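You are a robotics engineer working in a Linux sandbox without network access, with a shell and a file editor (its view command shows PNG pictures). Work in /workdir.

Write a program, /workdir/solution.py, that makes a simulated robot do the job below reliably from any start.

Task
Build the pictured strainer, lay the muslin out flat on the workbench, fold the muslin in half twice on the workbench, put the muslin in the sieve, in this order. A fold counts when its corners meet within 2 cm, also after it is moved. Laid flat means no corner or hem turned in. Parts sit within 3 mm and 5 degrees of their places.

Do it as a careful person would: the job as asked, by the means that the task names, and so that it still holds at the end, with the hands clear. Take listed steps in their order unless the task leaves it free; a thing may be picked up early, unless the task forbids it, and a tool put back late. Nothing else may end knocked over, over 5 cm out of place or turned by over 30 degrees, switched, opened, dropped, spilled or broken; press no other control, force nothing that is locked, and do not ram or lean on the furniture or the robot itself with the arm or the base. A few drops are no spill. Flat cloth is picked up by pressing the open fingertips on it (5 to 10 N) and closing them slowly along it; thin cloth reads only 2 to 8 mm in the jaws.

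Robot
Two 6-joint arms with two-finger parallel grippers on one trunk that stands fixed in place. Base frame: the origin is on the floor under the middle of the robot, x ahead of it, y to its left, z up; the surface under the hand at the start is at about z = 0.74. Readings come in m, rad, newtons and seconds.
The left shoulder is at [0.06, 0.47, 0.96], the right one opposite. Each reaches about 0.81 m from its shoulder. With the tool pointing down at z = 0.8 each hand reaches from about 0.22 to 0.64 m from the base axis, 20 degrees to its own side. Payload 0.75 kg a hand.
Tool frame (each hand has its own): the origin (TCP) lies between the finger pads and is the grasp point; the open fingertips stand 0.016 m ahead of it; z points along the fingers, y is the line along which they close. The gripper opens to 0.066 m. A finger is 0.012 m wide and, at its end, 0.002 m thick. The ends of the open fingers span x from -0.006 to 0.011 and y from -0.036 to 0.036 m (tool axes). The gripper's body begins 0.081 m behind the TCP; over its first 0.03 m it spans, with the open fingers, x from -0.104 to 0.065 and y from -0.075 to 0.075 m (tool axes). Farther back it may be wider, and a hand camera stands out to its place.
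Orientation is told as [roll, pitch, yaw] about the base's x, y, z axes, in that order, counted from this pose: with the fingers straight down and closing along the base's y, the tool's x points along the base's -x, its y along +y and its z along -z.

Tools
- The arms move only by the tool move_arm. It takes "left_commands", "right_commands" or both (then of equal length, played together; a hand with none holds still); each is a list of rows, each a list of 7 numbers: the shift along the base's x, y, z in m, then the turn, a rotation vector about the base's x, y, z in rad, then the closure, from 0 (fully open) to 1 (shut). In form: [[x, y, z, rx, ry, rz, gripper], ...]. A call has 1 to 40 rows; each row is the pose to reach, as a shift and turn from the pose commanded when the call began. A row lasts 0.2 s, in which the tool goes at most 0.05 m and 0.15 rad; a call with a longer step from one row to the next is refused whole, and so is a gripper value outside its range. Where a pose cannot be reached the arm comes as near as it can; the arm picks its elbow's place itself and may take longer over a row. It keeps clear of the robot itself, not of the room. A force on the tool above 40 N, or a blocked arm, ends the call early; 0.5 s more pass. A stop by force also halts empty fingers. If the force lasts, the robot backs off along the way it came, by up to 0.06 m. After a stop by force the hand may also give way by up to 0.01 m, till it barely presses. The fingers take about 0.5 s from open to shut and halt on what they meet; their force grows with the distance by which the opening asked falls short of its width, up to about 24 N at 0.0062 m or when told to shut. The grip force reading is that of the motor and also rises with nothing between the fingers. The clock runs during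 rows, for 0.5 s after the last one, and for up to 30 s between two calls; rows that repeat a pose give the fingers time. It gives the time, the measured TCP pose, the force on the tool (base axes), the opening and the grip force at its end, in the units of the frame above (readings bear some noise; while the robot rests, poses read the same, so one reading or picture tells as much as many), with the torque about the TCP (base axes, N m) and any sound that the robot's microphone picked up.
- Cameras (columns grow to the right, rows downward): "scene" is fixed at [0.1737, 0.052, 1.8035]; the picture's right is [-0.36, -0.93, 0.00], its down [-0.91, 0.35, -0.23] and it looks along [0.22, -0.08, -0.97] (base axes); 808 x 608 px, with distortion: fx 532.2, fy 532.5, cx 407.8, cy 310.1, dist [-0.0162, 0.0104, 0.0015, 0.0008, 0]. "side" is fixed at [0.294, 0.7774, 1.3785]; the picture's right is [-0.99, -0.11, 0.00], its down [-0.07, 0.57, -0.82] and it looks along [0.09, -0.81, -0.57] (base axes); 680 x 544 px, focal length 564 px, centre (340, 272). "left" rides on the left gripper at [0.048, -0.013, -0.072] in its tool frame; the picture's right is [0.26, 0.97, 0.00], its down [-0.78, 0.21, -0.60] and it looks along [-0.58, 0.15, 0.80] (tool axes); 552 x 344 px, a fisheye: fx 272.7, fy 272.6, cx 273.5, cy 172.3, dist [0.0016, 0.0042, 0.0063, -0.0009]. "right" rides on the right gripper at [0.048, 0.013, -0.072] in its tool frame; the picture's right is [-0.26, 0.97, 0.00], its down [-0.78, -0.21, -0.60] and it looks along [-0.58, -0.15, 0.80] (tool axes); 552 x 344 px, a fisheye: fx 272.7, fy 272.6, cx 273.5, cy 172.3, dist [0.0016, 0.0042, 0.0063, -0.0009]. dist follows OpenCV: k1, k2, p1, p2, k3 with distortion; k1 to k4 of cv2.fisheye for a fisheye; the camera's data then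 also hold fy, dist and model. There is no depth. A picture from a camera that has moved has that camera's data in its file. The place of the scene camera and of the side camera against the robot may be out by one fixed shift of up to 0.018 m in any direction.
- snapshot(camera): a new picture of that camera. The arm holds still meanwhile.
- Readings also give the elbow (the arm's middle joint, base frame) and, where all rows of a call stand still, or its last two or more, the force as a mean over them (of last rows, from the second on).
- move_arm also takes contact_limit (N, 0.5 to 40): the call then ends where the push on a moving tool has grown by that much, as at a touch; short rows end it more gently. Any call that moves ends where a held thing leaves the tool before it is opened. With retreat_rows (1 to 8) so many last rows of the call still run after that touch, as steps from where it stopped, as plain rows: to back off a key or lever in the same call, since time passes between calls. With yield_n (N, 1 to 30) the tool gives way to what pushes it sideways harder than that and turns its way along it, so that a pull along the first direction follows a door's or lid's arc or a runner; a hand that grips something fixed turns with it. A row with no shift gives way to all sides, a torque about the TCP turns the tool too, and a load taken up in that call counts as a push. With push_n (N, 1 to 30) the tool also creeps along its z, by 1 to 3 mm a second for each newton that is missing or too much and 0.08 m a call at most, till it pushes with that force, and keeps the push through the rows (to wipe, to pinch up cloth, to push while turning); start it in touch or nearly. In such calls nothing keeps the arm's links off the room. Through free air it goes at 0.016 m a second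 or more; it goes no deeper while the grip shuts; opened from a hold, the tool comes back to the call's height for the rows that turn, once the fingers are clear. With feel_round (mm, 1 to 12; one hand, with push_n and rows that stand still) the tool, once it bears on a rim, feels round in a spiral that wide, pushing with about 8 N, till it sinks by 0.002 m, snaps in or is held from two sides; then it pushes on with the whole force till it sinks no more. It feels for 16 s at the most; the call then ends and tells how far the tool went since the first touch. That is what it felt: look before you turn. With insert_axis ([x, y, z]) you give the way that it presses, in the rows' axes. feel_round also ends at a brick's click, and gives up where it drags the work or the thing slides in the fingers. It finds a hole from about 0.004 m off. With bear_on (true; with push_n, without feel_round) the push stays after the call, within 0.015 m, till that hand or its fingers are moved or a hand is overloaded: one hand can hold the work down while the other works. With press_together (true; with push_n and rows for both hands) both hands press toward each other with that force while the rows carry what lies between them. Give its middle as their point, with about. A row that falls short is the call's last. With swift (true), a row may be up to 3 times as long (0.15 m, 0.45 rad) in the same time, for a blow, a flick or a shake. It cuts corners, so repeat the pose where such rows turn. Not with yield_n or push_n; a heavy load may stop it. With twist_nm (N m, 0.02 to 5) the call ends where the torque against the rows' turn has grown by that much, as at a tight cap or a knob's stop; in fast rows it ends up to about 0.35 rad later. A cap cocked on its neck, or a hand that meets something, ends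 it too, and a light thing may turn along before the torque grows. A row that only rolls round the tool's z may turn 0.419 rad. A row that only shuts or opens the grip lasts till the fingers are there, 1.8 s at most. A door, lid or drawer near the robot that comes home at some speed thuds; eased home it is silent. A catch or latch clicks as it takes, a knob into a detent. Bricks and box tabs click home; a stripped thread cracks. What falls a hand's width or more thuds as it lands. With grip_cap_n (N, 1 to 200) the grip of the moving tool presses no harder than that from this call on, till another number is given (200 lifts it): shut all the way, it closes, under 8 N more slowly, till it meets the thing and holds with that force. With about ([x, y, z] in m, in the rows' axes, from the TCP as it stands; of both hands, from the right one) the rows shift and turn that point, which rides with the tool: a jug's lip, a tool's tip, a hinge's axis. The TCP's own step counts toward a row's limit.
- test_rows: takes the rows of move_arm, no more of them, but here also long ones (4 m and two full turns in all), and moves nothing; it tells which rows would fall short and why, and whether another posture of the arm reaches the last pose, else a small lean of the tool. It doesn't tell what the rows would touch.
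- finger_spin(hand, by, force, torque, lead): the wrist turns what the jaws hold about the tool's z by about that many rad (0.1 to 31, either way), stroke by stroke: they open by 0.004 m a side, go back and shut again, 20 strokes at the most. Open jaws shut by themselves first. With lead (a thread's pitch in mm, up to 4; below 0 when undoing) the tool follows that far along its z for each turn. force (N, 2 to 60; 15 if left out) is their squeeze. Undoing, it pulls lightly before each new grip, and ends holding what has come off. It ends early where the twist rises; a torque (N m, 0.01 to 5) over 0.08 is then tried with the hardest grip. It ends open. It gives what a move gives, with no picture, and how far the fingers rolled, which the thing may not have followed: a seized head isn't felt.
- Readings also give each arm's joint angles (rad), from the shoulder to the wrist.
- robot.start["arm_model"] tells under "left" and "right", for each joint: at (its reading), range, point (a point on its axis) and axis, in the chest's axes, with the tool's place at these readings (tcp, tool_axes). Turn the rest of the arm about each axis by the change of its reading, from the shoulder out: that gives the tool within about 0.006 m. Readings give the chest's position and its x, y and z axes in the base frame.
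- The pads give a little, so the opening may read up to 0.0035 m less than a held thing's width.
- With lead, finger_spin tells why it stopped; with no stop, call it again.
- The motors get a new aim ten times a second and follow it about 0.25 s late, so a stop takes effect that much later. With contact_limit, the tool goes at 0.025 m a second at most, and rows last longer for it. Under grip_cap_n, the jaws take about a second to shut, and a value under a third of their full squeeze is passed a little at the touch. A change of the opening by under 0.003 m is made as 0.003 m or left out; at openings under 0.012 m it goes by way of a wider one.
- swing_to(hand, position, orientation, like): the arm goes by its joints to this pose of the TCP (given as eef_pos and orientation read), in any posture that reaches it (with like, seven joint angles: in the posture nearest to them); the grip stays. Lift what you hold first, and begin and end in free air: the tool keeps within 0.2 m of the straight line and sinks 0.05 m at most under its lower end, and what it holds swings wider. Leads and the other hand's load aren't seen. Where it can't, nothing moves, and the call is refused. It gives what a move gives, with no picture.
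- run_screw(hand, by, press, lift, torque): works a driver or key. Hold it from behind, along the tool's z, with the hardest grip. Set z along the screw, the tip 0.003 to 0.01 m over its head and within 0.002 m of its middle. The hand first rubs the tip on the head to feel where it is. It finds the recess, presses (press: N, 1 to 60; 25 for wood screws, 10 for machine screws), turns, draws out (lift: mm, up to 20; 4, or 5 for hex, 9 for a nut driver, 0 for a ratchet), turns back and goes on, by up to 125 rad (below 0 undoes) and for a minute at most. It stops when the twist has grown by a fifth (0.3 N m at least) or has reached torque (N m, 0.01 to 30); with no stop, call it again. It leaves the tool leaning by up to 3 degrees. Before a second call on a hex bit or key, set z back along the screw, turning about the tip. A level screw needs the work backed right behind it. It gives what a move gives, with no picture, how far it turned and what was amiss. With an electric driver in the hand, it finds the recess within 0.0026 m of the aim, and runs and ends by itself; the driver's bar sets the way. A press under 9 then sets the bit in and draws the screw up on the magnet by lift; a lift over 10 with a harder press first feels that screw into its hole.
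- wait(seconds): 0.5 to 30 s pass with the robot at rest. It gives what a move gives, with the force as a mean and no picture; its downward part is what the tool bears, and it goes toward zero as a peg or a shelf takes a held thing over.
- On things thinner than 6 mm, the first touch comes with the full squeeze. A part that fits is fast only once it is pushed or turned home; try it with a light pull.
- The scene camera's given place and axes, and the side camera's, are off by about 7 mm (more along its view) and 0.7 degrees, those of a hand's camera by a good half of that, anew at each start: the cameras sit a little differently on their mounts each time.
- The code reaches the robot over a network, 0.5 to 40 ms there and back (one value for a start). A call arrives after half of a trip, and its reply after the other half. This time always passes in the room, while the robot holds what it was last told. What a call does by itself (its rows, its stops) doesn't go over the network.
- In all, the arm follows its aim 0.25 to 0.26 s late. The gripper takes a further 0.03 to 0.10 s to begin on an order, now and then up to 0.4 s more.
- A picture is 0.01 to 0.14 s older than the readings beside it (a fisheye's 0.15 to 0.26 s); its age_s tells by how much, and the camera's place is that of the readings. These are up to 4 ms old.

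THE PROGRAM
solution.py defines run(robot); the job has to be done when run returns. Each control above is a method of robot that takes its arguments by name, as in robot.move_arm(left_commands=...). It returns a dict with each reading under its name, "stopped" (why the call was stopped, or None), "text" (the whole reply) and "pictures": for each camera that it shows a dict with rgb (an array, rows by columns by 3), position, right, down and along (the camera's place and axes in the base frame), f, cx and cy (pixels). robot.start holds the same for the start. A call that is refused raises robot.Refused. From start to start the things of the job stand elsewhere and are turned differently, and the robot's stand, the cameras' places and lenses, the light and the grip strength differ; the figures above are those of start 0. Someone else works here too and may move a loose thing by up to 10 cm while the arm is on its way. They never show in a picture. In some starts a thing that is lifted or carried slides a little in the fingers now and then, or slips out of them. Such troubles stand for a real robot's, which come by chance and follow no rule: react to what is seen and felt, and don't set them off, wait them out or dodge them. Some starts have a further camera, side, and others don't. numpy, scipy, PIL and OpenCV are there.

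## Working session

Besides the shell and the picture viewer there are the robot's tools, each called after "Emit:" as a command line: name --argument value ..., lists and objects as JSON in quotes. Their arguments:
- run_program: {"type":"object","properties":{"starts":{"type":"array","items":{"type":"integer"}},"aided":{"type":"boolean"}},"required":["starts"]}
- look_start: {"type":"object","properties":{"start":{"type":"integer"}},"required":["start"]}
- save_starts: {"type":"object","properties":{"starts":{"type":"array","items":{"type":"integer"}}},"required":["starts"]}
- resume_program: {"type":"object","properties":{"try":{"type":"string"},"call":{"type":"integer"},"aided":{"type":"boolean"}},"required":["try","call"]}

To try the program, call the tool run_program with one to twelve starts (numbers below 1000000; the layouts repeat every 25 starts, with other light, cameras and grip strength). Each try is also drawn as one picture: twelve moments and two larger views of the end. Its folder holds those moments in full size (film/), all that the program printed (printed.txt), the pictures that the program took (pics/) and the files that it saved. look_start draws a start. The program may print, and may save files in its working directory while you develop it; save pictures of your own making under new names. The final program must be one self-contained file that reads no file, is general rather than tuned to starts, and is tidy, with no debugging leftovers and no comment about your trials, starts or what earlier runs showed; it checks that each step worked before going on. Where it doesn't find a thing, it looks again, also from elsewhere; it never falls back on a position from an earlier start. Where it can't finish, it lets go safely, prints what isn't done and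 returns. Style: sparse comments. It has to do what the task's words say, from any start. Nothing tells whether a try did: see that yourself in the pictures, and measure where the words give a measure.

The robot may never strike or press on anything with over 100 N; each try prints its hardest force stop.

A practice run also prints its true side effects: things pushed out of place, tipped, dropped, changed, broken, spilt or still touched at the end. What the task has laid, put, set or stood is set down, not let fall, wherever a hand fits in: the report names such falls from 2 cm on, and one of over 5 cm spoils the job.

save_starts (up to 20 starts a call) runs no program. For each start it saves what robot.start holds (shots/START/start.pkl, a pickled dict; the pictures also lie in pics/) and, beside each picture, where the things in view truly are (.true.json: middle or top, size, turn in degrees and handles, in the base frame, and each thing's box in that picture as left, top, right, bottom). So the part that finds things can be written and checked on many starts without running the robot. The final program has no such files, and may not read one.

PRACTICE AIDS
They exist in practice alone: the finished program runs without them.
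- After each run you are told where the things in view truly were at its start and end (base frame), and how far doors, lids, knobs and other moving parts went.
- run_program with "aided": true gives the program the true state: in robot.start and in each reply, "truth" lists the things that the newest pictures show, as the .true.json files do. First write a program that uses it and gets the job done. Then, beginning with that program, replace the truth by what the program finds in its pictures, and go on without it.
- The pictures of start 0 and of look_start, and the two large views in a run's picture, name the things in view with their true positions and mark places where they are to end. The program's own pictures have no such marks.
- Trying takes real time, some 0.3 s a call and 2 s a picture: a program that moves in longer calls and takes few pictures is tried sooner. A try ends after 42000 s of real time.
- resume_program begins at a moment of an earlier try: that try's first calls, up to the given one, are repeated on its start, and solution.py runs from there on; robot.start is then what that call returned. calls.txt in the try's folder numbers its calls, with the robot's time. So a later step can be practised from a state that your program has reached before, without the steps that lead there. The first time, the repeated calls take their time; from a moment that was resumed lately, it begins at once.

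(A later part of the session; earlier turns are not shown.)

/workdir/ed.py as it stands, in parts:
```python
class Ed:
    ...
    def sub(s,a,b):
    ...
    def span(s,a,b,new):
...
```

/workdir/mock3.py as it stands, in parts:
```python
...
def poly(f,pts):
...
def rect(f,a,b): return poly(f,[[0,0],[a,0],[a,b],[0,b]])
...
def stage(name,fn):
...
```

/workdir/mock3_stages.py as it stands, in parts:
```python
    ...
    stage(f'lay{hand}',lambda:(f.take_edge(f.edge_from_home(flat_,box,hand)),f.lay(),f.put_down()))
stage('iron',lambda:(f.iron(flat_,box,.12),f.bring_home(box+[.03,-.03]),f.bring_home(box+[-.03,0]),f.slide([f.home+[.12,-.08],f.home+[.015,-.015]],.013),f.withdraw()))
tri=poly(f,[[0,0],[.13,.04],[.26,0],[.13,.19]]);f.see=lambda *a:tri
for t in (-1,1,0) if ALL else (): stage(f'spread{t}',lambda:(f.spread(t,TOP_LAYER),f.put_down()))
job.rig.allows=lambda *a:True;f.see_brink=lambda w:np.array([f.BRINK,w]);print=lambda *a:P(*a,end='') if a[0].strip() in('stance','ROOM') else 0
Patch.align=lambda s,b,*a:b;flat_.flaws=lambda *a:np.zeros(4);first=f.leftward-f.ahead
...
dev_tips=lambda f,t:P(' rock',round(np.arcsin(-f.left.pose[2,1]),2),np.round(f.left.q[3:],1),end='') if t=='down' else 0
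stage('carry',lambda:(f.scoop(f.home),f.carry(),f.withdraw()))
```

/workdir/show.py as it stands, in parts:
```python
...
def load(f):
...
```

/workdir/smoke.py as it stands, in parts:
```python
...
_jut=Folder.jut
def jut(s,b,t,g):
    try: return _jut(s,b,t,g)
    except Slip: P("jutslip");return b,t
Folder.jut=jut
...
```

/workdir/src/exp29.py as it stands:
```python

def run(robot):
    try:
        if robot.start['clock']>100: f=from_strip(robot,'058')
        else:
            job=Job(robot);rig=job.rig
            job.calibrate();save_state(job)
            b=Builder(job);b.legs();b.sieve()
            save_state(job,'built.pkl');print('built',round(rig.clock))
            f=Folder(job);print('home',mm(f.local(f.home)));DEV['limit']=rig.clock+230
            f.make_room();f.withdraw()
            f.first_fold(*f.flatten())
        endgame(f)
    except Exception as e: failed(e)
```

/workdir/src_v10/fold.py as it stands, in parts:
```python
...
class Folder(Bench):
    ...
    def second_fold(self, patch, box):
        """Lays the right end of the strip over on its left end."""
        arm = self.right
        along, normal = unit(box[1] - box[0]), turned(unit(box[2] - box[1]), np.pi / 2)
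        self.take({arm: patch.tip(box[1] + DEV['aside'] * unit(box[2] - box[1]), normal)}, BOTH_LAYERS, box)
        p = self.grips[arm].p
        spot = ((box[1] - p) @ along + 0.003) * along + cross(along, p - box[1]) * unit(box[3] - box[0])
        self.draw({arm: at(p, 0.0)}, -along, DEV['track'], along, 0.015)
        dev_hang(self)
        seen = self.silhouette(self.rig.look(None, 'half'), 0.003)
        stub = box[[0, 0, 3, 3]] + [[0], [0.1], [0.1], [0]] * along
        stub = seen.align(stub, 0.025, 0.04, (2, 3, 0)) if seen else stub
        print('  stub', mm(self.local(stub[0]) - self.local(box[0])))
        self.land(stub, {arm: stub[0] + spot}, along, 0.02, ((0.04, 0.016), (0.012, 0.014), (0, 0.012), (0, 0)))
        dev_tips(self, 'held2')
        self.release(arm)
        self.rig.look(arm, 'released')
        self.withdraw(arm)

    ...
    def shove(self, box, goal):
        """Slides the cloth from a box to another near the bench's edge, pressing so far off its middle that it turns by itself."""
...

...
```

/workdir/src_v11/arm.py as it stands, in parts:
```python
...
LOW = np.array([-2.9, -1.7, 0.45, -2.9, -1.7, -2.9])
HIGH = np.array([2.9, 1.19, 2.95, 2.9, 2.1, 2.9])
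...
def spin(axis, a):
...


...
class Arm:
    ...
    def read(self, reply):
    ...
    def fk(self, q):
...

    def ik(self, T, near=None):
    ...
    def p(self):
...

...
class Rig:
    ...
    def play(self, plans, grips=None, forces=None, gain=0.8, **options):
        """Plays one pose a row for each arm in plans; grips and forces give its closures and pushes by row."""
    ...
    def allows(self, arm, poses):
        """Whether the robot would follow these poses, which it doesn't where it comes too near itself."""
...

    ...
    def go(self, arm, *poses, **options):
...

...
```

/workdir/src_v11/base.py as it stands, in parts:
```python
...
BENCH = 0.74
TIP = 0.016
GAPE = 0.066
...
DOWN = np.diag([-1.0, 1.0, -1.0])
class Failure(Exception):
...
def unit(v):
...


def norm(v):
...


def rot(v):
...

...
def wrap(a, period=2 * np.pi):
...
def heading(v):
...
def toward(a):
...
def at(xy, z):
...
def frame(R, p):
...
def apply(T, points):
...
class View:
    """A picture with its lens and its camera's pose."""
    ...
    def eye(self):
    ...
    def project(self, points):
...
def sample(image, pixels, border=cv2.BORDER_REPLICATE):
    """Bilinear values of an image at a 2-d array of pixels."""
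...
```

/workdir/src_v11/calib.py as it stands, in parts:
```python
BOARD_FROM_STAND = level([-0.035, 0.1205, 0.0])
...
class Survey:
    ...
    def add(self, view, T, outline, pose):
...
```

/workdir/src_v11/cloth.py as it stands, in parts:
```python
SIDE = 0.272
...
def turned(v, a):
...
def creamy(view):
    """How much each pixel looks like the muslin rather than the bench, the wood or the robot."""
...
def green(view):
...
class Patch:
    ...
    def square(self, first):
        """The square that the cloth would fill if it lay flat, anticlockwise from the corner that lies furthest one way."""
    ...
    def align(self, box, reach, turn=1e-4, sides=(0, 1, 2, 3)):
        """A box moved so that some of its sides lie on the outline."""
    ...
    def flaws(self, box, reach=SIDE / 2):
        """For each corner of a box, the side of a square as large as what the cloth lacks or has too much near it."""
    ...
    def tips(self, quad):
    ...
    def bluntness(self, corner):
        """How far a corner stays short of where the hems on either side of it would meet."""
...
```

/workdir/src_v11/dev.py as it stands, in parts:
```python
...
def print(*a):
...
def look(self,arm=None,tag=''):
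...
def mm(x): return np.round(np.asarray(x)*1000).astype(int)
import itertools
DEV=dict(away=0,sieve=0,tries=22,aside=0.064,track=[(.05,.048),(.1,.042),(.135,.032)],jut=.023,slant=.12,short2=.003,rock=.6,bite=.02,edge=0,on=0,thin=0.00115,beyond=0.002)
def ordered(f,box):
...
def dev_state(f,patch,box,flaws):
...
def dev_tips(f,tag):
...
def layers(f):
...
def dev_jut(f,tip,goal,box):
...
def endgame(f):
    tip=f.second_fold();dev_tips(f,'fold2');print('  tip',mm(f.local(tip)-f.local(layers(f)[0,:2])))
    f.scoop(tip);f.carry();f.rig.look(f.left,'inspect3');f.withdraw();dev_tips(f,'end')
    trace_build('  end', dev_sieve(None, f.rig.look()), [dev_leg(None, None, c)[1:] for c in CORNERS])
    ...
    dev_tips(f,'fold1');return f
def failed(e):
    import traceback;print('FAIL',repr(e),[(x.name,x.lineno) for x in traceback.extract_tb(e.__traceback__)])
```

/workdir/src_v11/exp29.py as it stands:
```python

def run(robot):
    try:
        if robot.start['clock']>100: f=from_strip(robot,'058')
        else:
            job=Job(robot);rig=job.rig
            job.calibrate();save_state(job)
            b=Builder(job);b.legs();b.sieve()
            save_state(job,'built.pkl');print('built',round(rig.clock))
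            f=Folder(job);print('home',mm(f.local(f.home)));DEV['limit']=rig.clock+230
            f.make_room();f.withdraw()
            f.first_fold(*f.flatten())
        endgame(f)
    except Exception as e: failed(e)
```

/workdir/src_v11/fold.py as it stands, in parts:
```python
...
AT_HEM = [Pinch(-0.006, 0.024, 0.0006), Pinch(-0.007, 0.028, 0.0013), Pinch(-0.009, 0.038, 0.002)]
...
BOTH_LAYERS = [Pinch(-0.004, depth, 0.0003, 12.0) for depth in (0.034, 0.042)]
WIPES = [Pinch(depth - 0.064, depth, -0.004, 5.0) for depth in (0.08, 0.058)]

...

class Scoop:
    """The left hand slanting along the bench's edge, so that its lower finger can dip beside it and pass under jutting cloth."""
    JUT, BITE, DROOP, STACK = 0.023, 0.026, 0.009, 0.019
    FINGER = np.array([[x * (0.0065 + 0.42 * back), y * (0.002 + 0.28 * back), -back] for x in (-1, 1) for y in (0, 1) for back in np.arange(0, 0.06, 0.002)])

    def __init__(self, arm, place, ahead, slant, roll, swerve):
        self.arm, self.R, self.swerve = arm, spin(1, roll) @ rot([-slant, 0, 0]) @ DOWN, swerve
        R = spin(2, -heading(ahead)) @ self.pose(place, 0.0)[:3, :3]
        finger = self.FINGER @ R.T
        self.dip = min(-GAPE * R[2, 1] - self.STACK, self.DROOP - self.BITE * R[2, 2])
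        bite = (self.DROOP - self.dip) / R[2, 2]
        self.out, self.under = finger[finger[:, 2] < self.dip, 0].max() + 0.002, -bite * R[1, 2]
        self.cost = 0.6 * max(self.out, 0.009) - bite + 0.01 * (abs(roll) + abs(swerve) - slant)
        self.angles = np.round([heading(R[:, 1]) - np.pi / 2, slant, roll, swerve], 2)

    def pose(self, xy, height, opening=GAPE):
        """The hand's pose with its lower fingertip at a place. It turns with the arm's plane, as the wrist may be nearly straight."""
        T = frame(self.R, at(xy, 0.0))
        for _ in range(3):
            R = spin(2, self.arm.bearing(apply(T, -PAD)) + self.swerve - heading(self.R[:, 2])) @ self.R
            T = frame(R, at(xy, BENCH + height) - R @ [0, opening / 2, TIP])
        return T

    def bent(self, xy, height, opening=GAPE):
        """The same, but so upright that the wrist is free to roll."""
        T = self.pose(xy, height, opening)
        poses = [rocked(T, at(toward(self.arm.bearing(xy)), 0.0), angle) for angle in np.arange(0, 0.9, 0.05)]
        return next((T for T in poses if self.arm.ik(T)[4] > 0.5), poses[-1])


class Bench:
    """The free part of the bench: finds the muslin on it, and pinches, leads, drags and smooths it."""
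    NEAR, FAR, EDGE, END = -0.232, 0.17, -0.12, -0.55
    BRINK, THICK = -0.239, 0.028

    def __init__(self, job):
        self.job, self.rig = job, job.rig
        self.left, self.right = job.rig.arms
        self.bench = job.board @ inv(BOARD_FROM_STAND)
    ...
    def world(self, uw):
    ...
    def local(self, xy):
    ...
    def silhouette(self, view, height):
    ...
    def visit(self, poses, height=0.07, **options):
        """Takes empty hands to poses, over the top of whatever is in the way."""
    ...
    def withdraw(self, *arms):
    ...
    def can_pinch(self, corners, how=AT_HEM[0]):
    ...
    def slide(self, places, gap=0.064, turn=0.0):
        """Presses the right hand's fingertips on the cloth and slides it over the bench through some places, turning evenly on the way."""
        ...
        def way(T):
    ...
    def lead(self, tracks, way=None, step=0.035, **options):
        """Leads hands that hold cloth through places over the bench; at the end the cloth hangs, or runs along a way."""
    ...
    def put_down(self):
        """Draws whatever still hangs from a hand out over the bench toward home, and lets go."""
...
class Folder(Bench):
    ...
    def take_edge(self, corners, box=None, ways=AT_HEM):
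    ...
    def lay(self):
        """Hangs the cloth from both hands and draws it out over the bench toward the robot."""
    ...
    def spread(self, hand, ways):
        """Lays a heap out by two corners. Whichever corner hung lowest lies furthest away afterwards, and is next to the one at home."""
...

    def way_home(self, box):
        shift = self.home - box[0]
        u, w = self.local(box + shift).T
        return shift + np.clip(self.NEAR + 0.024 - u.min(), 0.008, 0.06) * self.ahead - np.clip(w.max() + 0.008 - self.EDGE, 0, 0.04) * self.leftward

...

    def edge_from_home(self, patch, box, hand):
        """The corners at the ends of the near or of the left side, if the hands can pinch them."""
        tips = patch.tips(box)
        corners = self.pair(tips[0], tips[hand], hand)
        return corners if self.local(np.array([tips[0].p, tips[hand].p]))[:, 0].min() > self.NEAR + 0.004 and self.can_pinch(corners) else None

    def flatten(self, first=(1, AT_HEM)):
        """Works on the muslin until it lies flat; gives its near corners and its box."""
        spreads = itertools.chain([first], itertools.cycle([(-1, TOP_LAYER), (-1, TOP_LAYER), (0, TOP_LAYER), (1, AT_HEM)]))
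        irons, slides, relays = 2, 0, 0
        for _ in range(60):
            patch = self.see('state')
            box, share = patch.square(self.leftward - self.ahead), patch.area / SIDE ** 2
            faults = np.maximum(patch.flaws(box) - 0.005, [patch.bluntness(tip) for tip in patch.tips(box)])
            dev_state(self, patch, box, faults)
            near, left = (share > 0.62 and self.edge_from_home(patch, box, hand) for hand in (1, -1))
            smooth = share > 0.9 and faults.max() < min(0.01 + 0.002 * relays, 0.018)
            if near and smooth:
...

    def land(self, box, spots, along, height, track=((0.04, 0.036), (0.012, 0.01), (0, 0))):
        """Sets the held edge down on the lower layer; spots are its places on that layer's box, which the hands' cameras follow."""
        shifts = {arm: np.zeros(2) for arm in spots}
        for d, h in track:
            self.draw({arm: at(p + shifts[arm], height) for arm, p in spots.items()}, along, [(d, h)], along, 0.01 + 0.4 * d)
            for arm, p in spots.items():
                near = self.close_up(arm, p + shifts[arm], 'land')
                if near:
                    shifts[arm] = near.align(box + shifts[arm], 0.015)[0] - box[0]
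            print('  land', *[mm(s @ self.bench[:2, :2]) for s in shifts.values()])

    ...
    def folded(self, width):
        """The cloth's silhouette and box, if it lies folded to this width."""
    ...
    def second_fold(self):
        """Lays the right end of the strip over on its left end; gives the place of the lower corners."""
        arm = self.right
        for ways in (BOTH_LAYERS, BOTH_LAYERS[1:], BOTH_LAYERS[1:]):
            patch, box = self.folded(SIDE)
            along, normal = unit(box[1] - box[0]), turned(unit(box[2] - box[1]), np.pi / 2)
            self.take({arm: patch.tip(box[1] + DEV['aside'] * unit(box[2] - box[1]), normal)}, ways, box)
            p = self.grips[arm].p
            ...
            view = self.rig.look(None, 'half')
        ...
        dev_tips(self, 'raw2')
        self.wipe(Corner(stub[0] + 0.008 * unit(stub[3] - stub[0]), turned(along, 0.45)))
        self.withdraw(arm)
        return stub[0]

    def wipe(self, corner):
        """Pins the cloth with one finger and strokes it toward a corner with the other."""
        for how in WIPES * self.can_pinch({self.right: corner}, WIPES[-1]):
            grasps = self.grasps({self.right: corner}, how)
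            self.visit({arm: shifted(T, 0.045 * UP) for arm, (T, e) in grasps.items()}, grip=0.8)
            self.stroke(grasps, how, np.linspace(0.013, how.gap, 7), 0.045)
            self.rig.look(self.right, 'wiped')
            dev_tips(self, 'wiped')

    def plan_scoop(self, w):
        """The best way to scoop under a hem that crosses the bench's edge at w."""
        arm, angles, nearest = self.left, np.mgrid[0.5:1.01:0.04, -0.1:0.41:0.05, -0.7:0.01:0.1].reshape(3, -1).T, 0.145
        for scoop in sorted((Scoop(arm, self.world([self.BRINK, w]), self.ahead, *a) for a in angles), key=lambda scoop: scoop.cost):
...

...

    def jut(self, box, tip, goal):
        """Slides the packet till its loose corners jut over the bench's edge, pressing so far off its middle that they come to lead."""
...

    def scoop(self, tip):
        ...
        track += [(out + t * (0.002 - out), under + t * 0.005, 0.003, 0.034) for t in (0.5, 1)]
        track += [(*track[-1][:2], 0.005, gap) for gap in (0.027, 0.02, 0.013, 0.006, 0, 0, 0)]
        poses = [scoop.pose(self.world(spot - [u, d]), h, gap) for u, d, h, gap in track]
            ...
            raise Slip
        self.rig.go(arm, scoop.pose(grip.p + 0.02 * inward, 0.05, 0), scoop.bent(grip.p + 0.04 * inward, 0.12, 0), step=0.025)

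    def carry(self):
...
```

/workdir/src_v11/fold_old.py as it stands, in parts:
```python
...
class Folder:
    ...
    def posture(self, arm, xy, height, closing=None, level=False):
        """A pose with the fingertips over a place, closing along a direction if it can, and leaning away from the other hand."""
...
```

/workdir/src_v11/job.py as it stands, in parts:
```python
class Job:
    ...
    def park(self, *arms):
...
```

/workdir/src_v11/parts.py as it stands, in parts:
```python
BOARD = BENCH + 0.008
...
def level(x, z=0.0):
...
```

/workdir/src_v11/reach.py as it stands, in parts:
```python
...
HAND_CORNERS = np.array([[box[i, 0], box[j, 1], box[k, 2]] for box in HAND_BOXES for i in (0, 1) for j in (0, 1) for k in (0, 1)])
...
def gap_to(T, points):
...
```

View /workdir/v/a.png

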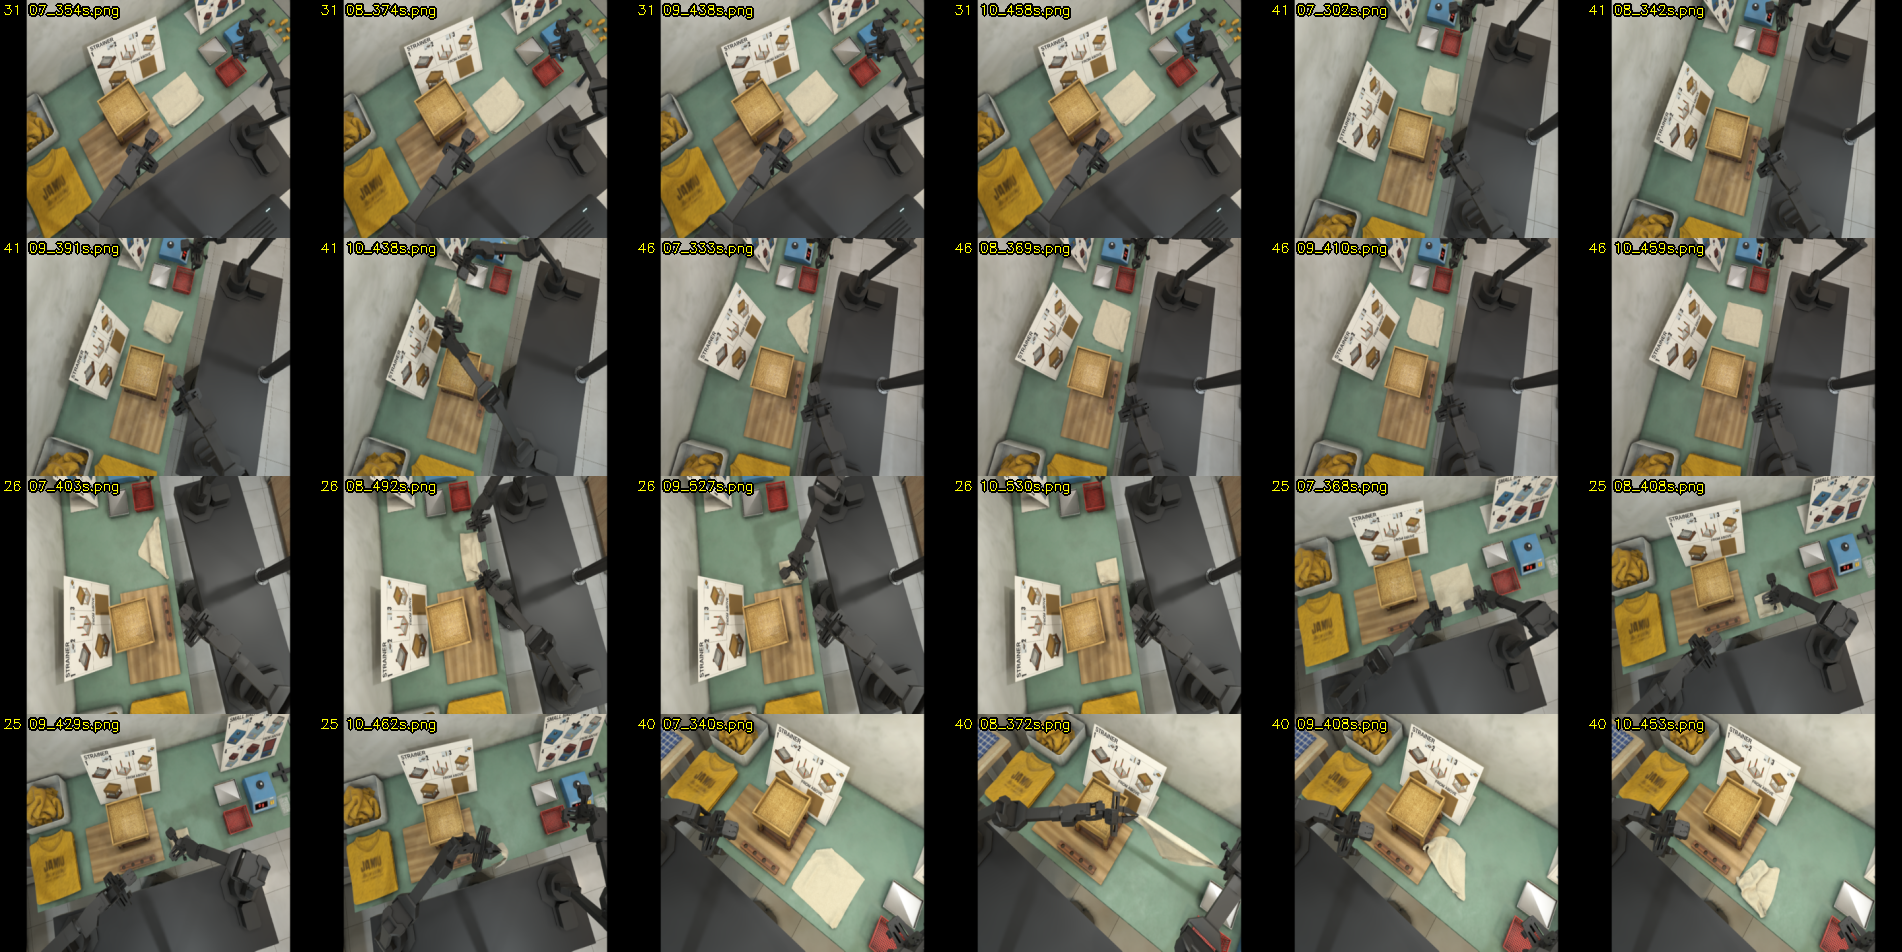

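```bash
cd /workdir
cat > e8.py <<'EOF'
from ed import *
with Ed('fold.py') as e:
    e.span('''class Scoop:''','''class Bench:''','''class Scoop:
    """A hand slanting along the bench's edge, so that its lower finger can dip beside it and pass under a jutting corner.

    The wrist may be nearly straight in this stance, so its joints are held still."""
    BITE, DROOP, STACK, ASKEW = 0.026, 0.009, 0.019, 0.35
    FINGER = np.array([[x * (0.0065 + 0.42 * back), y * (0.002 + 0.28 * back), -back] for x in (-1, 1) for y in (0, 1) for back in np.arange(0, 0.06, 0.002)])

    def __init__(self, arm, place, ahead, yaw, slant, roll):
        R = spin(2, yaw) @ spin(1, roll) @ rot([-slant, 0, 0]) @ DOWN
        self.arm, self.R, self.dip = arm, spin(2, heading(ahead)) @ R, min(-GAPE * R[2, 1] - self.STACK, self.DROOP - self.BITE * R[2, 2])
        finger, bite = self.FINGER @ R.T, (self.DROOP - self.dip) / R[2, 2]
        self.out, self.under = finger[finger[:, 2] < self.dip, 0].max() + 0.002, 0.02 * self.ASKEW - bite * R[1, 2]
        self.jut = DEV['jut'] + 0.6 * max(self.out - 0.015, 0)
        self.q = arm.ik(self.placed(self.R, place - self.out * ahead, -self.dip))
        self.cost = 0.3 * self.out + 0.6 * max(self.out - 0.015, 0) - bite + 0.01 * (roll + abs(yaw - 0.6) - slant)
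        self.angles = np.round([yaw, slant, roll], 2)

    @staticmethod
    def placed(R, xy, height, opening=GAPE):
        return frame(R, at(xy, BENCH + height) - R @ [0, opening / 2, TIP])

    def pose(self, xy, height, opening=GAPE, eased=0.0):
        """The hand's pose with its lower fingertip at a place; as eased goes to 1 the wrist goes over into a well bent posture."""
        q = self.q.copy()
        roll, pitch = np.interp(eased, [0, 0.3, 1], [q[3], q[3], 0]), np.interp(eased, [0, 0.3, 1], [q[4], max(q[4], 0.25), 0.5])
        q[3:] = roll, pitch, q[3] + q[5] - roll
        for _ in range(10):
            q[:3] = (q + self.arm.ik(self.placed(self.arm.fk(q)[:3, :3], xy, height, opening)))[:3] / 2
        return self.arm.fk(q)

    def way_out(self, start, end, opening=GAPE):
        return [self.pose(p[:2], p[2], opening, t) for p, t in zip(np.linspace(start, end, 11), np.linspace(0, 1, 11))]


''')
    e.span('''        arm, angles, nearest = self.left''','''    def jut(self''','''        arm, angles = self.left, np.mgrid[0.1:0.91:0.1, 0.52:0.95:0.07, 0:0.5:0.08].reshape(3, -1).T
        for scoop in sorted((Scoop(arm, self.world([self.BRINK, w - 0.01]), self.ahead, *a) for a in angles), key=lambda scoop: scoop.cost):
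            outer, inner = self.world([[self.BRINK - scoop.out - 0.006, w + d] for d in (0.016, -0.026)])
            poses = scoop.way_out(*self.lookout(w))[::-1]
            poses += [scoop.pose(outer, -scoop.dip), scoop.pose(inner, -scoop.dip), scoop.pose(inner + 0.008 * self.ahead, 0.004, 0)]
            body = np.vstack([apply(T, HAND_CORNERS[16:]) for T in poses[-3:]])
            if (body[:, 0].min() > 0.11 and np.all((body[:, 2] > BENCH + 0.011) | (self.local(body)[:, 0] < self.BRINK - 0.012))
                    and np.all(scoop.q - arm.errors > LOW) and scoop.q[3] + scoop.q[5] < 0
                    and min(gap_to(T, self.hands.obstacles) for T in poses) > 0.002 and dev_count() and self.rig.allows(arm, poses)):
                print('  stance', scoop.angles, mm([scoop.out, scoop.dip, scoop.under]), scoop.q[3:].round(2), DEV.pop('count', 0))
                return scoop
        raise Failure('there is no room to pick the folded muslin up')

    def lookout(self, w):
        """Where the left hand sees the bench's edge at w from, and a place above that."""
        return at(self.world([self.BRINK - 0.006, w + 0.05]), 0.03), at(self.world([self.BRINK + 0.015, w + 0.03]), 0.1)

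    def see_brink(self, w):
        """Where the left hand's camera has a hem that crosses the bench's edge near w."""
        view = self.rig.look(self.left, 'brink')
        eye, (u, v) = at(self.local(view.eye), view.eye[2] - BENCH), np.mgrid[-0.045:0.025:0.0005, 0.03:-0.06:-0.0005]
        pixels = view.project(at(self.world(np.stack([self.BRINK + u, w + v], -1)), BENCH + 0.001))
        cloth, bare = (sample(np.float32(layer), pixels) for layer in (creamy(view), green(view)))
        hem = np.argmax(np.cumsum(0.5 - cloth[88:100].mean(0)))
        if not 16 < hem < 110:
            raise Slip
        beside = bare[:, max(hem - 32, 0):hem - 12] > 0.5
        under = self.BRINK + u[np.argmax(np.cumsum(0.5 - beside.mean(1))), 0]
        off = eye[0] + (under - eye[0]) * (1 + self.THICK / eye[2]) - self.BRINK
        print('  brink', mm([off, v[0, hem]]), '#', view.number)
        return np.array([self.BRINK + off * (abs(off) < 0.009), w + v[0, hem]])

''')
    e.span('''    def jut(self, box, tip, goal):''','''        track += [(*track[-1][:2], 0.005, gap)''','''    def jut(self, box, goal):
        """Slides the packet till its loose corners jut over the bench's edge, pressing so far off its middle that they come to lead."""
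        for _ in range(4):
            turn = wrap(Scoop.ASKEW + heading(self.ahead - self.leftward) - heading(box[2] - box[0]))
            turn = np.clip(turn, *np.array([-8, 8]) * norm(goal - box[0]))
            moved = self.shove(box.mean(0), (SIDE / 2) ** 2, goal - turned(box[0] - box.mean(0), turn) - box.mean(0), turn, 0.015)
            self.withdraw(self.right)
            patch, box = self.silhouette(self.rig.look(None, 'jut'), 0.005), moved(box)
            for reach in (0.025, 0.01) if patch else ():
                box = patch.align(box, reach, 0.1, (1, 2, 3))
            dev_jut(self, box[0], goal, box)
            if np.all(np.abs(self.local(box[0]) - self.local(goal)) < [0.004, 0.01]):
                return box
        raise Slip

    def scoop(self):
        """Takes the four loose corners by their faces, with one finger passing under them all."""
        arm, w = self.left, min(self.local(self.home)[1], self.EDGE - 0.048)
        scoop, (patch, box) = self.plan_scoop(w), self.folded(SIDE / 2)
        box = self.jut(patch.align(box, 0.01, 0.1, (1, 2, 3)), self.world([self.BRINK - scoop.jut, w - scoop.jut * scoop.ASKEW]))
        way_in, inward = scoop.way_out(*self.lookout(w))[::-1], unit(box[2] - box[0])
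        self.visit({arm: way_in[0]}, grip=0.0)
        self.rig.play({arm: way_in})
        spot, out, dip, under = self.see_brink(w), scoop.out, scoop.dip, scoop.under
        track = [(out, -0.03, 0.015, GAPE)] + [(out, -0.012, h, GAPE) for h in (0.003, -0.012, -dip)] + [(out, d, -dip, GAPE) for d in np.linspace(-0.003, under, 3)]
        track += [(out, under, h, GAPE - 0.9 * (h + dip)) for h in np.linspace(-dip, 0.002, 5)]
        track += [(out - 0.008 * t, under + 0.005 * t, 0.003, 0.034) for t in (0.5, 1)]
''')
    e.sub('''        self.rig.go(arm, scoop.pose(grip.p + 0.02 * inward, 0.05, 0), scoop.bent(grip.p + 0.04 * inward, 0.12, 0), step=0.025)
''','''        self.rig.play({arm: scoop.way_out(at(grip.p, 0.01), at(grip.p + 0.04 * inward, 0.12), 0.0)})
''')
    e.span('''    def way_home(self, box):''','''    def edge_from_home''','''    def shove(self, middle, area, shift, turn, lead):
        """Slides and turns the cloth, pressing so far beside its middle that it follows as one piece; gives where points go."""
        def moved(p, t=1.0):
            return middle + t * turned(shift, (t - 1) * turn / 2) + turned(p - middle, t * turn)

        aside = GYRATION * area * turn / (norm(shift) + 1e-6)
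        start = middle + turned(np.array([lead, -aside]), heading(shift) - turn / 2)
        self.slide([moved(start, t) for t in np.linspace(0, 1, 2 + int(abs(turn) / 0.2))], np.clip(np.sqrt(area) - 2 * abs(aside) - 0.05, 0.02, 0.064), turn + 1e-6)
        return moved

    def way_home(self, patch, box, anchor):
        """The shift of the cloth's middle and the turn that square it up, with a point of it at home."""
        turn = wrap(heading(self.ahead - self.leftward) - heading(box[2] - box[0]))
        goal = self.home + max(self.NEAR + 0.024 - self.local(self.home)[0], 0.004) * self.ahead
        goal -= max(self.local(goal + turned(patch.rim - anchor, turn))[:, 1].max() + 0.008 - self.EDGE, 0) * self.leftward
        return goal + turned(patch.middle - anchor, turn) - patch.middle, turn

    def bring_home(self, patch, box):
        """Slides and turns the cloth till the box's first corner is at home; gives its new silhouette and box."""
        for _ in range(7):
            shift, turn = self.way_home(patch, box, patch.tips(box)[0].p)
            if norm(shift) < 0.01 and abs(turn) < 0.06:
                break
            step = turn / np.ceil(abs(turn) / 0.9 + 1e-6)
            least = GYRATION * np.sqrt(patch.area) * abs(step) / 0.37
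            shifts = max(norm(shift) * (step == turn), least) * toward(heading(shift) + np.arange(24) * np.pi / 12).T
            u, w = self.local(patch.middle + shifts[:, None] + turned(patch.rim[::5] - patch.middle, step)).T
            crowding = np.maximum([w - self.EDGE, self.END - w, u - self.FAR, self.BRINK - 0.05 - u], 0).max((0, 1))
            self.shove(patch.middle, patch.area, shifts[np.argmin(norm(shifts - shift) + 4 * crowding)], step, 0.06 - 0.03 * abs(step))
            self.withdraw(self.right)
            patch = self.see('moved')
            box = patch.square(turned(unit(box[0] - box[2]), step))
            print('  moved', round(patch.area / SIDE ** 2, 2), mm(self.local(box[0]) - self.local(self.home)), round(np.degrees(self.way_home(patch, box, box[0])[1])))
        return patch, box

    def iron(self, patch, box, depth):
        """Lets so much of the cloth hang over the bench's edge and draws it home by its far hem; that undoes tucks and pleats."""
        normal = unit((box[2:] - box[:2]).mean(0))
        hem, (shift, turn) = patch.tip(box[2:].mean(0), -normal).p, self.way_home(patch, box, box[0])
        length = np.percentile((hem - patch.rim) @ normal, 85)
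        end = patch.middle + shift + turned(hem - 0.035 * normal - patch.middle, turn)
        first = shift + (self.BRINK + min(SIDE - 0.045, max(length - 0.025, SIDE - 0.075)) - 0.035 - self.local(end)[0]) * self.ahead
        start = hem - 0.035 * normal
        if norm(first) > 0.015:
            start = self.shove(patch.middle, patch.area, first, np.clip(turn, *np.array([-7, 7]) * norm(first)), 0.03)(start)
        out = self.world([min(self.BRINK + max(length - depth, 0.085) - 0.035, self.local(start)[0]), self.local(end)[1]])
        self.slide([start, out, out, end])

''')
    e.span('''        irons, slides, relays = 2, 0, 0''','''    def land(self''','''        tried, last, limit = set(), np.inf, 0.011
        for _ in range(60):
            patch = self.see('state')
            box, share = patch.square(self.leftward - self.ahead), patch.area / SIDE ** 2
            faults = np.maximum(patch.flaws(box) - 0.005, [patch.bluntness(tip) for tip in patch.tips(box)])
            dev_state(self, patch, box, faults)
            near, smooth = faults[:2].max(), share > 0.9 and faults.max() < limit
            corners = smooth and self.edge_from_home(patch, box, 1)
            if corners:
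                return corners, box
            if 0.02 < near < last - 0.008:
                tried &= {'turn'}
            last, limit = near, min(limit + 0.001 * (faults.max() < 0.025), 0.018)
            try:
                if smooth and 'home' not in tried:
                    tried.add('home')
                    self.bring_home(patch, box)
                elif share > 0.58 and near > 0.009 and 'iron' not in tried:
                    tried.add('iron')
                    print('  iron')
                    self.iron(patch, box, min(0.05 + 1.6 * near, 0.12))
                elif share < 0.64:
                    tried = set()
                    self.spread(*next(spreads))
                elif near > limit + 0.002 and 'wipe' not in tried:
                    tried.add('wipe')
                    for tip, fault in zip(patch.tips(box), faults[:2]):
                        if fault > limit + 0.002:
                            print('  wipe')
                            self.wipe(tip, WIPES[int(fault < 0.03):])
                elif faults[2:].max() > limit and 'turn' not in tried:
                    tried = {'turn'}
                    print('  turn')
                    self.bring_home(patch, np.roll(box, 1 if faults[3] > faults[2] else -1, 0))
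                else:
                    tried = set()
                    self.relay(patch, box, faults)
            except Slip:
                print('  SLIP')
            self.put_down()
        raise Failure('the muslin does not lie flat')

    def relay(self, patch, box, faults):
        """Lays the cloth out anew by its best side, which is first turned to be the near or the left one."""
        first, hand = min(itertools.product((0, 1, -1), (1, -1)), key=lambda way: faults[way[0]] + faults[sum(way)] + 0.012 * abs(way[0]))
        print('  relay', first, 'A' if hand > 0 else 'B')
        corners = not first and self.edge_from_home(patch, box, hand) or self.edge_from_home(*self.bring_home(patch, np.roll(box, -first, 0)), hand)
        if not corners:
            return self.spread(1, AT_HEM)
        self.take_edge(corners)
        self.lay()

''')
    e.sub('''turned(along, 0.45)))
        self.withdraw(arm)
        return stub[0]
''','''turned(along, 0.45)), WIPES)
        self.withdraw(arm)
''')
    e.sub('''"""Lays the right end of the strip over on its left end; gives the place of the lower corners."""''','''"""Lays the right end of the strip over on its left end."""''')
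    e.sub('''    def wipe(self, corner):''','''    def wipe(self, corner, strokes):''')
    e.sub('''        for how in WIPES * self.can_pinch({self.right: corner}, WIPES[-1]):
''','''        for how in [how for how in strokes if self.can_pinch({self.right: corner}, how)]:
''')
    e.sub('''            self.rig.look(self.right, 'wiped')
            dev_tips(self, 'wiped')
''','')
    e.sub('''WIPES = [''','''GYRATION = 0.146
WIPES = [''')
with Ed('dev.py') as e:
    e.sub("jut=.023,slant=.12,","jut=.034,")
    e.sub('''    tip=f.second_fold();dev_tips(f,'fold2');print('  tip',mm(f.local(tip)-f.local(layers(f)[0,:2])))
    f.scoop(tip)''','''    f.second_fold();dev_tips(f,'fold2')
    f.scoop()''')
    e.sub('def failed(e):','''def dev_count():
    DEV['count']=DEV.get('count',0)+1;return True
def failed(e):''')
with Ed('exp29.py') as e: e.sub('+230','+300')
EOF
python3 e8.py && ./mk.sh src/dev.py src/exp29.py && python3 - <<'EOF'
t=open('/workdir/mock3_main.py').read()
t=t.replace("stage('iron',lambda:(f.iron(flat_,box,.12),f.bring_home(box+[.03,-.03]),f.bring_home(box+[-.03,0]),","""dev_count=lambda:True;_sh=f.shove;cur=[box]
def sh(*a):
    m=_sh(*a);cur[0]=m(cur[0]);return m
def see(*a):
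    u,w=f.local(cur[0]).T
    if max(w.max()-f.EDGE,f.END-w.min(),u.max()-f.FAR,f.BRINK-.05-u.min())>.012: P(' crowd',mm([w.max()-f.EDGE,f.END-w.min(),u.max()-f.FAR,f.BRINK-.05-u.min()]),end='')
    P('.',end='');return poly(f,(cur[0]-f.home)@np.array([-f.leftward,f.ahead]).T)
f.shove=sh;f.see=see
stage('turn',lambda:[f.bring_home(flat_,np.roll(box,k,0)) for k in (1,-1)])
stage('wipe',lambda:[(f.wipe(c,WIPES),f.can_pinch({f.right:c},WIPES[1]) or P(' nowipe',end='')) for c in flat_.tips(box)[:2]])
stage('iron',lambda:(f.iron(rect(f,SIDE,.2),box-.072*f.ahead,.12),""")
t=t.replace("f.scoop(f.home)","f.scoop()").replace("job.rig.allows=lambda *a:True","job.rig.allows=lambda a,Ts:all(a.ik(T)[1]<HIGH[1] for T in Ts) and min(apply(T,HAND_CORNERS[16:32])[:,0].min() for T in Ts[-3:])>.15")
open('/workdir/mock3_main.py','w').write(t)
EOF
cp mock3_main.py mock3_stages.py; W=300 ./m3.sh
```

```text
0 [-208 -166] room.... stance [0.3 0.66 0.24] [20 20 16] [-0.59 0.36 -1.15] 0 rock 0.59 [-0.7 1.2 -0.3] t5
1 [-216 -142] room.... stance [0.6 0.87 0. ] [ 7 26 23] [ 1.05 0.2 -2.76] 0 rock 0.59 [-0.5 1. -0.5]
 carry: scoop lstand(-1,2,3) | scoop lstand(-4,4,7) | scoop lstand(-3,4,7) | scoop lstand(-3,0,11) t2
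2 [-216 -238].... stance [0.6 0.94 0. ] [ 7 24 24] [-0.24 -0.51 -1.44] 0 rock 0.6 [-0.7 0.9 -0. ]
 carry: scoop lstand(-10,2,4) | scoop lstand(-9,0,3) | scoop lstand(-12,4,7) | scoop lstand(-11,4,7) | scoop lstand(-12,0,11) t3
3 [-216 -142] room.... stance [0.6 0.87 0. ] [ 7 26 23] [ 1.03 0.26 -2.78] 0 rock 0.6 [-0.5 0.9 -0.5] t2
4 [-188 -182] crowd [-62 17 -92 17].. crowd [-69 24 -86 11].. stance [0.5 0.87 0.16] [12 26 26] [-0.28 -0.26 -1.56] 0 rock 0.6 [-0.7 0.9 -0.3]
 carry: scoop lstand(-9,3,4) | scoop lstand(-15,1,3) | scoop lstand(-16,1,7) | scoop lstand(-12,4,7) | scoop lstand(-7,0,11) t3
5 [-192 -182] crowd [-72 26 19 -93].. crowd [-58 12 -98 24].. stance [0.3 0.8 0.08] [18 27 25] [ 0.48 -0.32 -2. ] 0 rock 0.6 [-0.7 1.1 0. ] t3
6 [-216 -142] room.... stance [0.4 0.8 0.16] [17 27 25] [ 0.13 0.23 -1.95] 0 rock 0.59 [-0.7 1.1 -0.5]
 carry: scoop lstand(-2,1,3) | scoop lstand(-3,1,7) t3
7 [-212 -154] room.... stance [0.5 0.8 0. ] [ 9 27 23] [ 0.96 0.24 -2.72] 0 rock 0.6 [-0.6 0.8 -0.4]
 carry: scoop lstand(0,3,4) | scoop lstand(-12,2,3) | scoop lstand(-12,0,7) t2
8 [-212 -158] room.... stance [0.4 0.94 0.08] [13 24 27] [ 0.09 -0.23 -1.74] 0 rock 0.6 [-0.6 1.1 -0.3]
 carry: scoop lstand(-3,2,4) | scoop lstand(-3,1,3) | scoop lstand(-6,4,7) | scoop lstand(-4,4,7) | scoop lstand(-6,0,11) t3
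9 [-212 -142] room....
 carry:Failure@scoop t6
10 [-188 -182] crowd [-53 8 -99 24].. crowd [-57 12 -96 22].. stance [0.3 0.66 0.24] [20 20 16] [-1.01 0.25 -0.7 ] 0 rock 0.59 [-0.7 1.1 -0.2] t5
11 [-192 -206] crowd [ 28 -73 -95 21].. crowd [ 27 -72 -93 18].. stance [0.5 0.94 0.16] [10 24 27] [-0.05 -0.49 -1.74] 0 rock 0.6 [-0.7 1. -0.2]
 carry: scoop lstand(-17,3,4) | scoop lstand(-17,0,3) | scoop lstand(-19,4,7) | scoop lstand(-19,4,7) | scoop lstand(-20,0,11) t2
12 [-216 -142] room.... stance [0.3 0.8 0.08] [18 27 25] [-0.77 0.16 -0.81] 0 rock 0.6 [-0.6 1.2 -0.3] t3
13 [-188 -182] crowd [-69 23 -85 10].. crowd [-70 25 -85 10].. stance [0.4 0.66 0.16] [16 21 16] [-0.22 0.1 -1.58] 0 rock 0.59 [-0.7 0.9 -0.2] t4
14 [-208 -202] crowd [ 9 -55 27 -102].. crowd [ 25 -71 16 -91].. stance [0.5 0.94 0. ] [ 8 24 25] [-0.25 -0.52 -1.44] 0 rock 0.6 [-0.7 0.9 -0.1]
 carry: scoop lstand(-27,3,4) | scoop lstand(-27,0,3) | scoop lstand(-27,1,7) | scoop lstand(-27,3,7) | scoop lstand(-28,0,11) t2
15 [-216 -142] room.... stance [0.6 0.87 0.16] [ 7 26 25] [ 0.91 0.25 -2.84] 0 rock 0.59 [-0.6 0.9 -0.7]
 carry: scoop lstand(-7,3,4) | scoop lstand(-15,1,3) | scoop lstand(-16,1,7) | scoop lstand(-12,4,7) | scoop lstand(-8,0,11) t2
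16 [-212 -206] crowd [ 23 -68 14 -88].. crowd [ 3 -48 24 -99].. stance [0.5 0.94 0.16] [10 24 27] [-0.06 -0.54 -1.74] 0 rock 0.6 [-0.8 1. -0.1]
 carry: scoop lstand(-20,3,4) | scoop lstand(-19,0,3) | scoop lstand(-20,3,7) | scoop lstand(-21,4,7) | scoop lstand(-22,0,11) t3
17 [-188 -182] crowd [-69 23 -85 10].. crowd [-70 25 -85 10].. stance [0.5 0.94 0.08] [ 9 24 26] [-0.6 -0.36 -1.25] 0 rock 0.6 [-0.7 0.8 -0.3]
 carry: scoop lstand(-23,3,4) | scoop lstand(-27,1,3) | scoop lstand(-28,2,7) | scoop lstand(-29,4,7) | scoop lstand(-25,0,11) t2
18 [-188 -182] room crowd [-53 8 -99 24].. crowd [-57 12 -96 22].. stance [0.4 0.59 0.24] [16 17 13] [-0.39 0.37 -1.43] 0 rock 0.59 [-0.7 1.1 -0.3] t6
19 [-200 -174] room crowd [-61 16 14 -89].. crowd [-61 16 17 -91].. stance [0.5 0.66 0.32] [17 19 16] [-0.64 0.23 -1.28] 0 rock 0.59 [-0.8 1.2 -0.4] t5
20 [-196 -182] crowd [-72 26 -90 15].. crowd [-74 28 -87 13].. stance [0.3 0.8 0.16] [21 27 26] [ 0.68 -0.4 -2.19] 0 rock 0.6 [-0.7 1.2 -0. ]
 carry: scoop lstand(-3,3,11) t4
21 [-192 -202] crowd [ -69 23 -105 31].. crowd [ -73 27 -103 29].. stance [0.4 0.66 0.32] [20 19 16] [-1. 0.23 -0.86] 0 rock 0.59 [-0.8 1.1 -0.3] t5
22 [-212 -154] room.... stance [0.3 0.87 0.16] [20 26 27] [-2.04 0.25 0.46] 0 rock 0.6 [-0.6 1.4 -0.3] t4
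23 [-204 -186] crowd [-72 27 12 -87].. crowd [-60 15 25 -99].. stance [0.5 0.94 0. ] [ 8 24 25] [-0.73 -0.4 -1.08] 0 rock 0.6 [-0.7 0.8 -0.3]
 carry: scoop lstand(-26,3,4) | scoop lstand(-29,0,3) | scoop lstand(-28,2,7) | scoop lstand(-29,4,7) | scoop lstand(-27,0,11) t2
24 [-192 -182] room crowd [-72 26 19 -93].. crowd [-58 12 -98 24].. stance [0.3 0.8 0.24] [24 27 26] [-1.85 0.24 0.17] 0 rock 0.6 [-0.7 1.3 -0.2] t4
```

```bash
cd /workdir && python3 - <<'EOF'
from ed import *
with Ed('fold.py') as e:
    e.sub('self.BRINK - 0.05 - u]','self.BRINK - 0.085 - u]')
    e.sub('0:0.5:0.08]','0:0.65:0.08]')
    e.sub('scoop.q - arm.errors > LOW)','scoop.q - arm.errors > LOW + 0.05)')
EOF
sed -i 's/f.BRINK-.05-u/f.BRINK-.085-u/g' mock3_main.py; cp mock3_main.py mock3_stages.py
cat > src/exp30.py <<'EOF'

def run(robot):
  import json
  job=Job(robot);rig=job.rig;job.park();rig.scene_pose=View(robot.start['pictures']['scene']).pose
  for n in (0,9,10,13,18,21,5,6,20,24):
    S={t['name']:t for t in json.load(open(f'/workdir/shots/{n}/pics/000_scene.true.json'))['things']}['drip stand']
    job.stand=level([*S['centre'][:2],wrap(np.radians(S['yaw']),np.pi/2)],BOARD);job.board=job.stand@BOARD_FROM_STAND
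    if n in (0,9,18,6,24): job.stand=job.stand@level([.045,.045,0])
    f=Folder(job);f.withdraw(f.left);print(n)
    try: f.plan_scoop(min(f.local(f.home)[1], f.EDGE - 0.048))
    except Exception as e: failed(e)
EOF
./mk.sh src/dev.py src/exp30.py
```

```text
(no output)
```

Emit:
run_program --starts '[13]' --aided true

```text
start 13: the program ran to its end; ended at 49 s after 465 calls; force stops 0; side effects: none; picture: runs/065_start13/film.png
truly, at the start (base frame, m): bamboo leg middle [0.297, 0.266, 0.81], turned 96.0 degrees; bamboo leg middle [0.303, 0.206, 0.81], turned 96.0 degrees; bamboo leg middle [0.31, 0.147, 0.81], turned 96.0 degrees; bamboo leg middle [0.317, 0.087, 0.81], turned 96.0 degrees; sieve middle [0.535, 0.38, 0.772], turned 8.0 degrees; muslin middle [0.517, -0.193, 0.76], its own corners [[0.613, -0.18, 0.748], [0.549, -0.131, 0.741], [0.449, -0.156, 0.741], [0.525, -0.291, 0.741]], 21% lying open; workbench top [0.611, -0.116, 0.74], turned 96.0 degrees; sieve top [0.535, 0.38, 0.772], turned -172.0 degrees; drip stand middle [0.472, 0.135, 0.771], turned -84.0 degrees; parts board middle [0.424, 0.25, 0.75], turned -84.0 degrees
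truly, at the end (base frame, m): bamboo leg middle [0.297, 0.266, 0.81], turned 96.0 degrees; bamboo leg middle [0.303, 0.206, 0.81], turned 96.0 degrees; bamboo leg middle [0.31, 0.147, 0.81], turned 96.0 degrees; bamboo leg middle [0.317, 0.087, 0.81], turned 96.0 degrees; sieve middle [0.535, 0.38, 0.772], turned 8.0 degrees; muslin middle [0.517, -0.193, 0.76], its own corners [[0.613, -0.18, 0.748], [0.549, -0.131, 0.741], [0.449, -0.156, 0.741], [0.525, -0.291, 0.741]], 21% lying open; workbench top [0.611, -0.116, 0.74], turned 96.0 degrees; sieve top [0.535, 0.38, 0.772], turned -172.0 degrees; parts board middle [0.424, 0.25, 0.75], turned -84.0 degrees; drip stand middle [0.472, 0.135, 0.771], turned -84.0 degrees; basket middle [0.435, -0.508, 0.765], turned -84.0 degrees
```

```bash
cd /workdir; cat runs/065_start13/log.txt | tr -s ' ' | tr '\n' ' '; ./mk.sh src/dev.py src/exp29.py; sed -i 's/def jut(s,b,t,g)/def jut(s,b,g)/; s/_jut(s,b,t,g)/_jut(s,b,g)/; s/return b,t/return b/' smoke.py; for r in "063_start37" "063_start31 063_start41" "063_start46 063_start40 063_start25"; do timeout 250 python3 smoke.py $r 2>&1 | grep -E "FAIL|END|turn|relay|wipe|iron" | cut -c1-200 | tr -s ' \n' ' '; echo; done
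```

```text
0  stance [0.4 0.66 0.16] [16 21 16] [-0.16 0.31 -1.61] 39 9 FAIL Failure('there is no room to pick the folded muslin up') [('run', 2580), ('plan_scoop', 2328)] 10  stance [0.4 0.59 0.16] [15 17 13] [-0.28 0.27 -1.48] 191 13  stance [0.3 0.8 0.24] [24 27 26] [ 0.71 -0.21 -2.47] 24 18  stance [0.3 0.66 0.16] [18 21 17] [-0.43 0.27 -1.27] 44 21  stance [0.3 0.66 0.24] [20 20 16] [-1.03 0.23 -0.69] 56 5  stance [0.5 0.73 0.16] [13 24 20] [ 0.3 -0.2 -2.04] 36 6  stance [0.4 0.8 0.08] [14 27 25] [ 0.37 0.28 -2.14] 10 20  stance [0.5 0.8 0.24] [15 27 25] [ 0.38 -0.4 -2.12] 23 24  stance [0.5 0.73 0.24] [15 24 21] [-1.34 0.08 -0.5 ] 30  iron FAIL Slip() [('run_', 2583), ('endgame', 2561), ('second_fold', 2282), ('folded', 2275)] 
 iron wipe wipe relay -1 B iron wipe wipe iron FAIL Failure('time') [('run_', 2582), ('flatten', 2188), ('dev_state', 2512)] 
 iron wipe wipe turn iron iron wipe wipe FAIL Failure('time') [('run_', 2582), ('flatten', 2188), ('dev_state', 2512)] 
```

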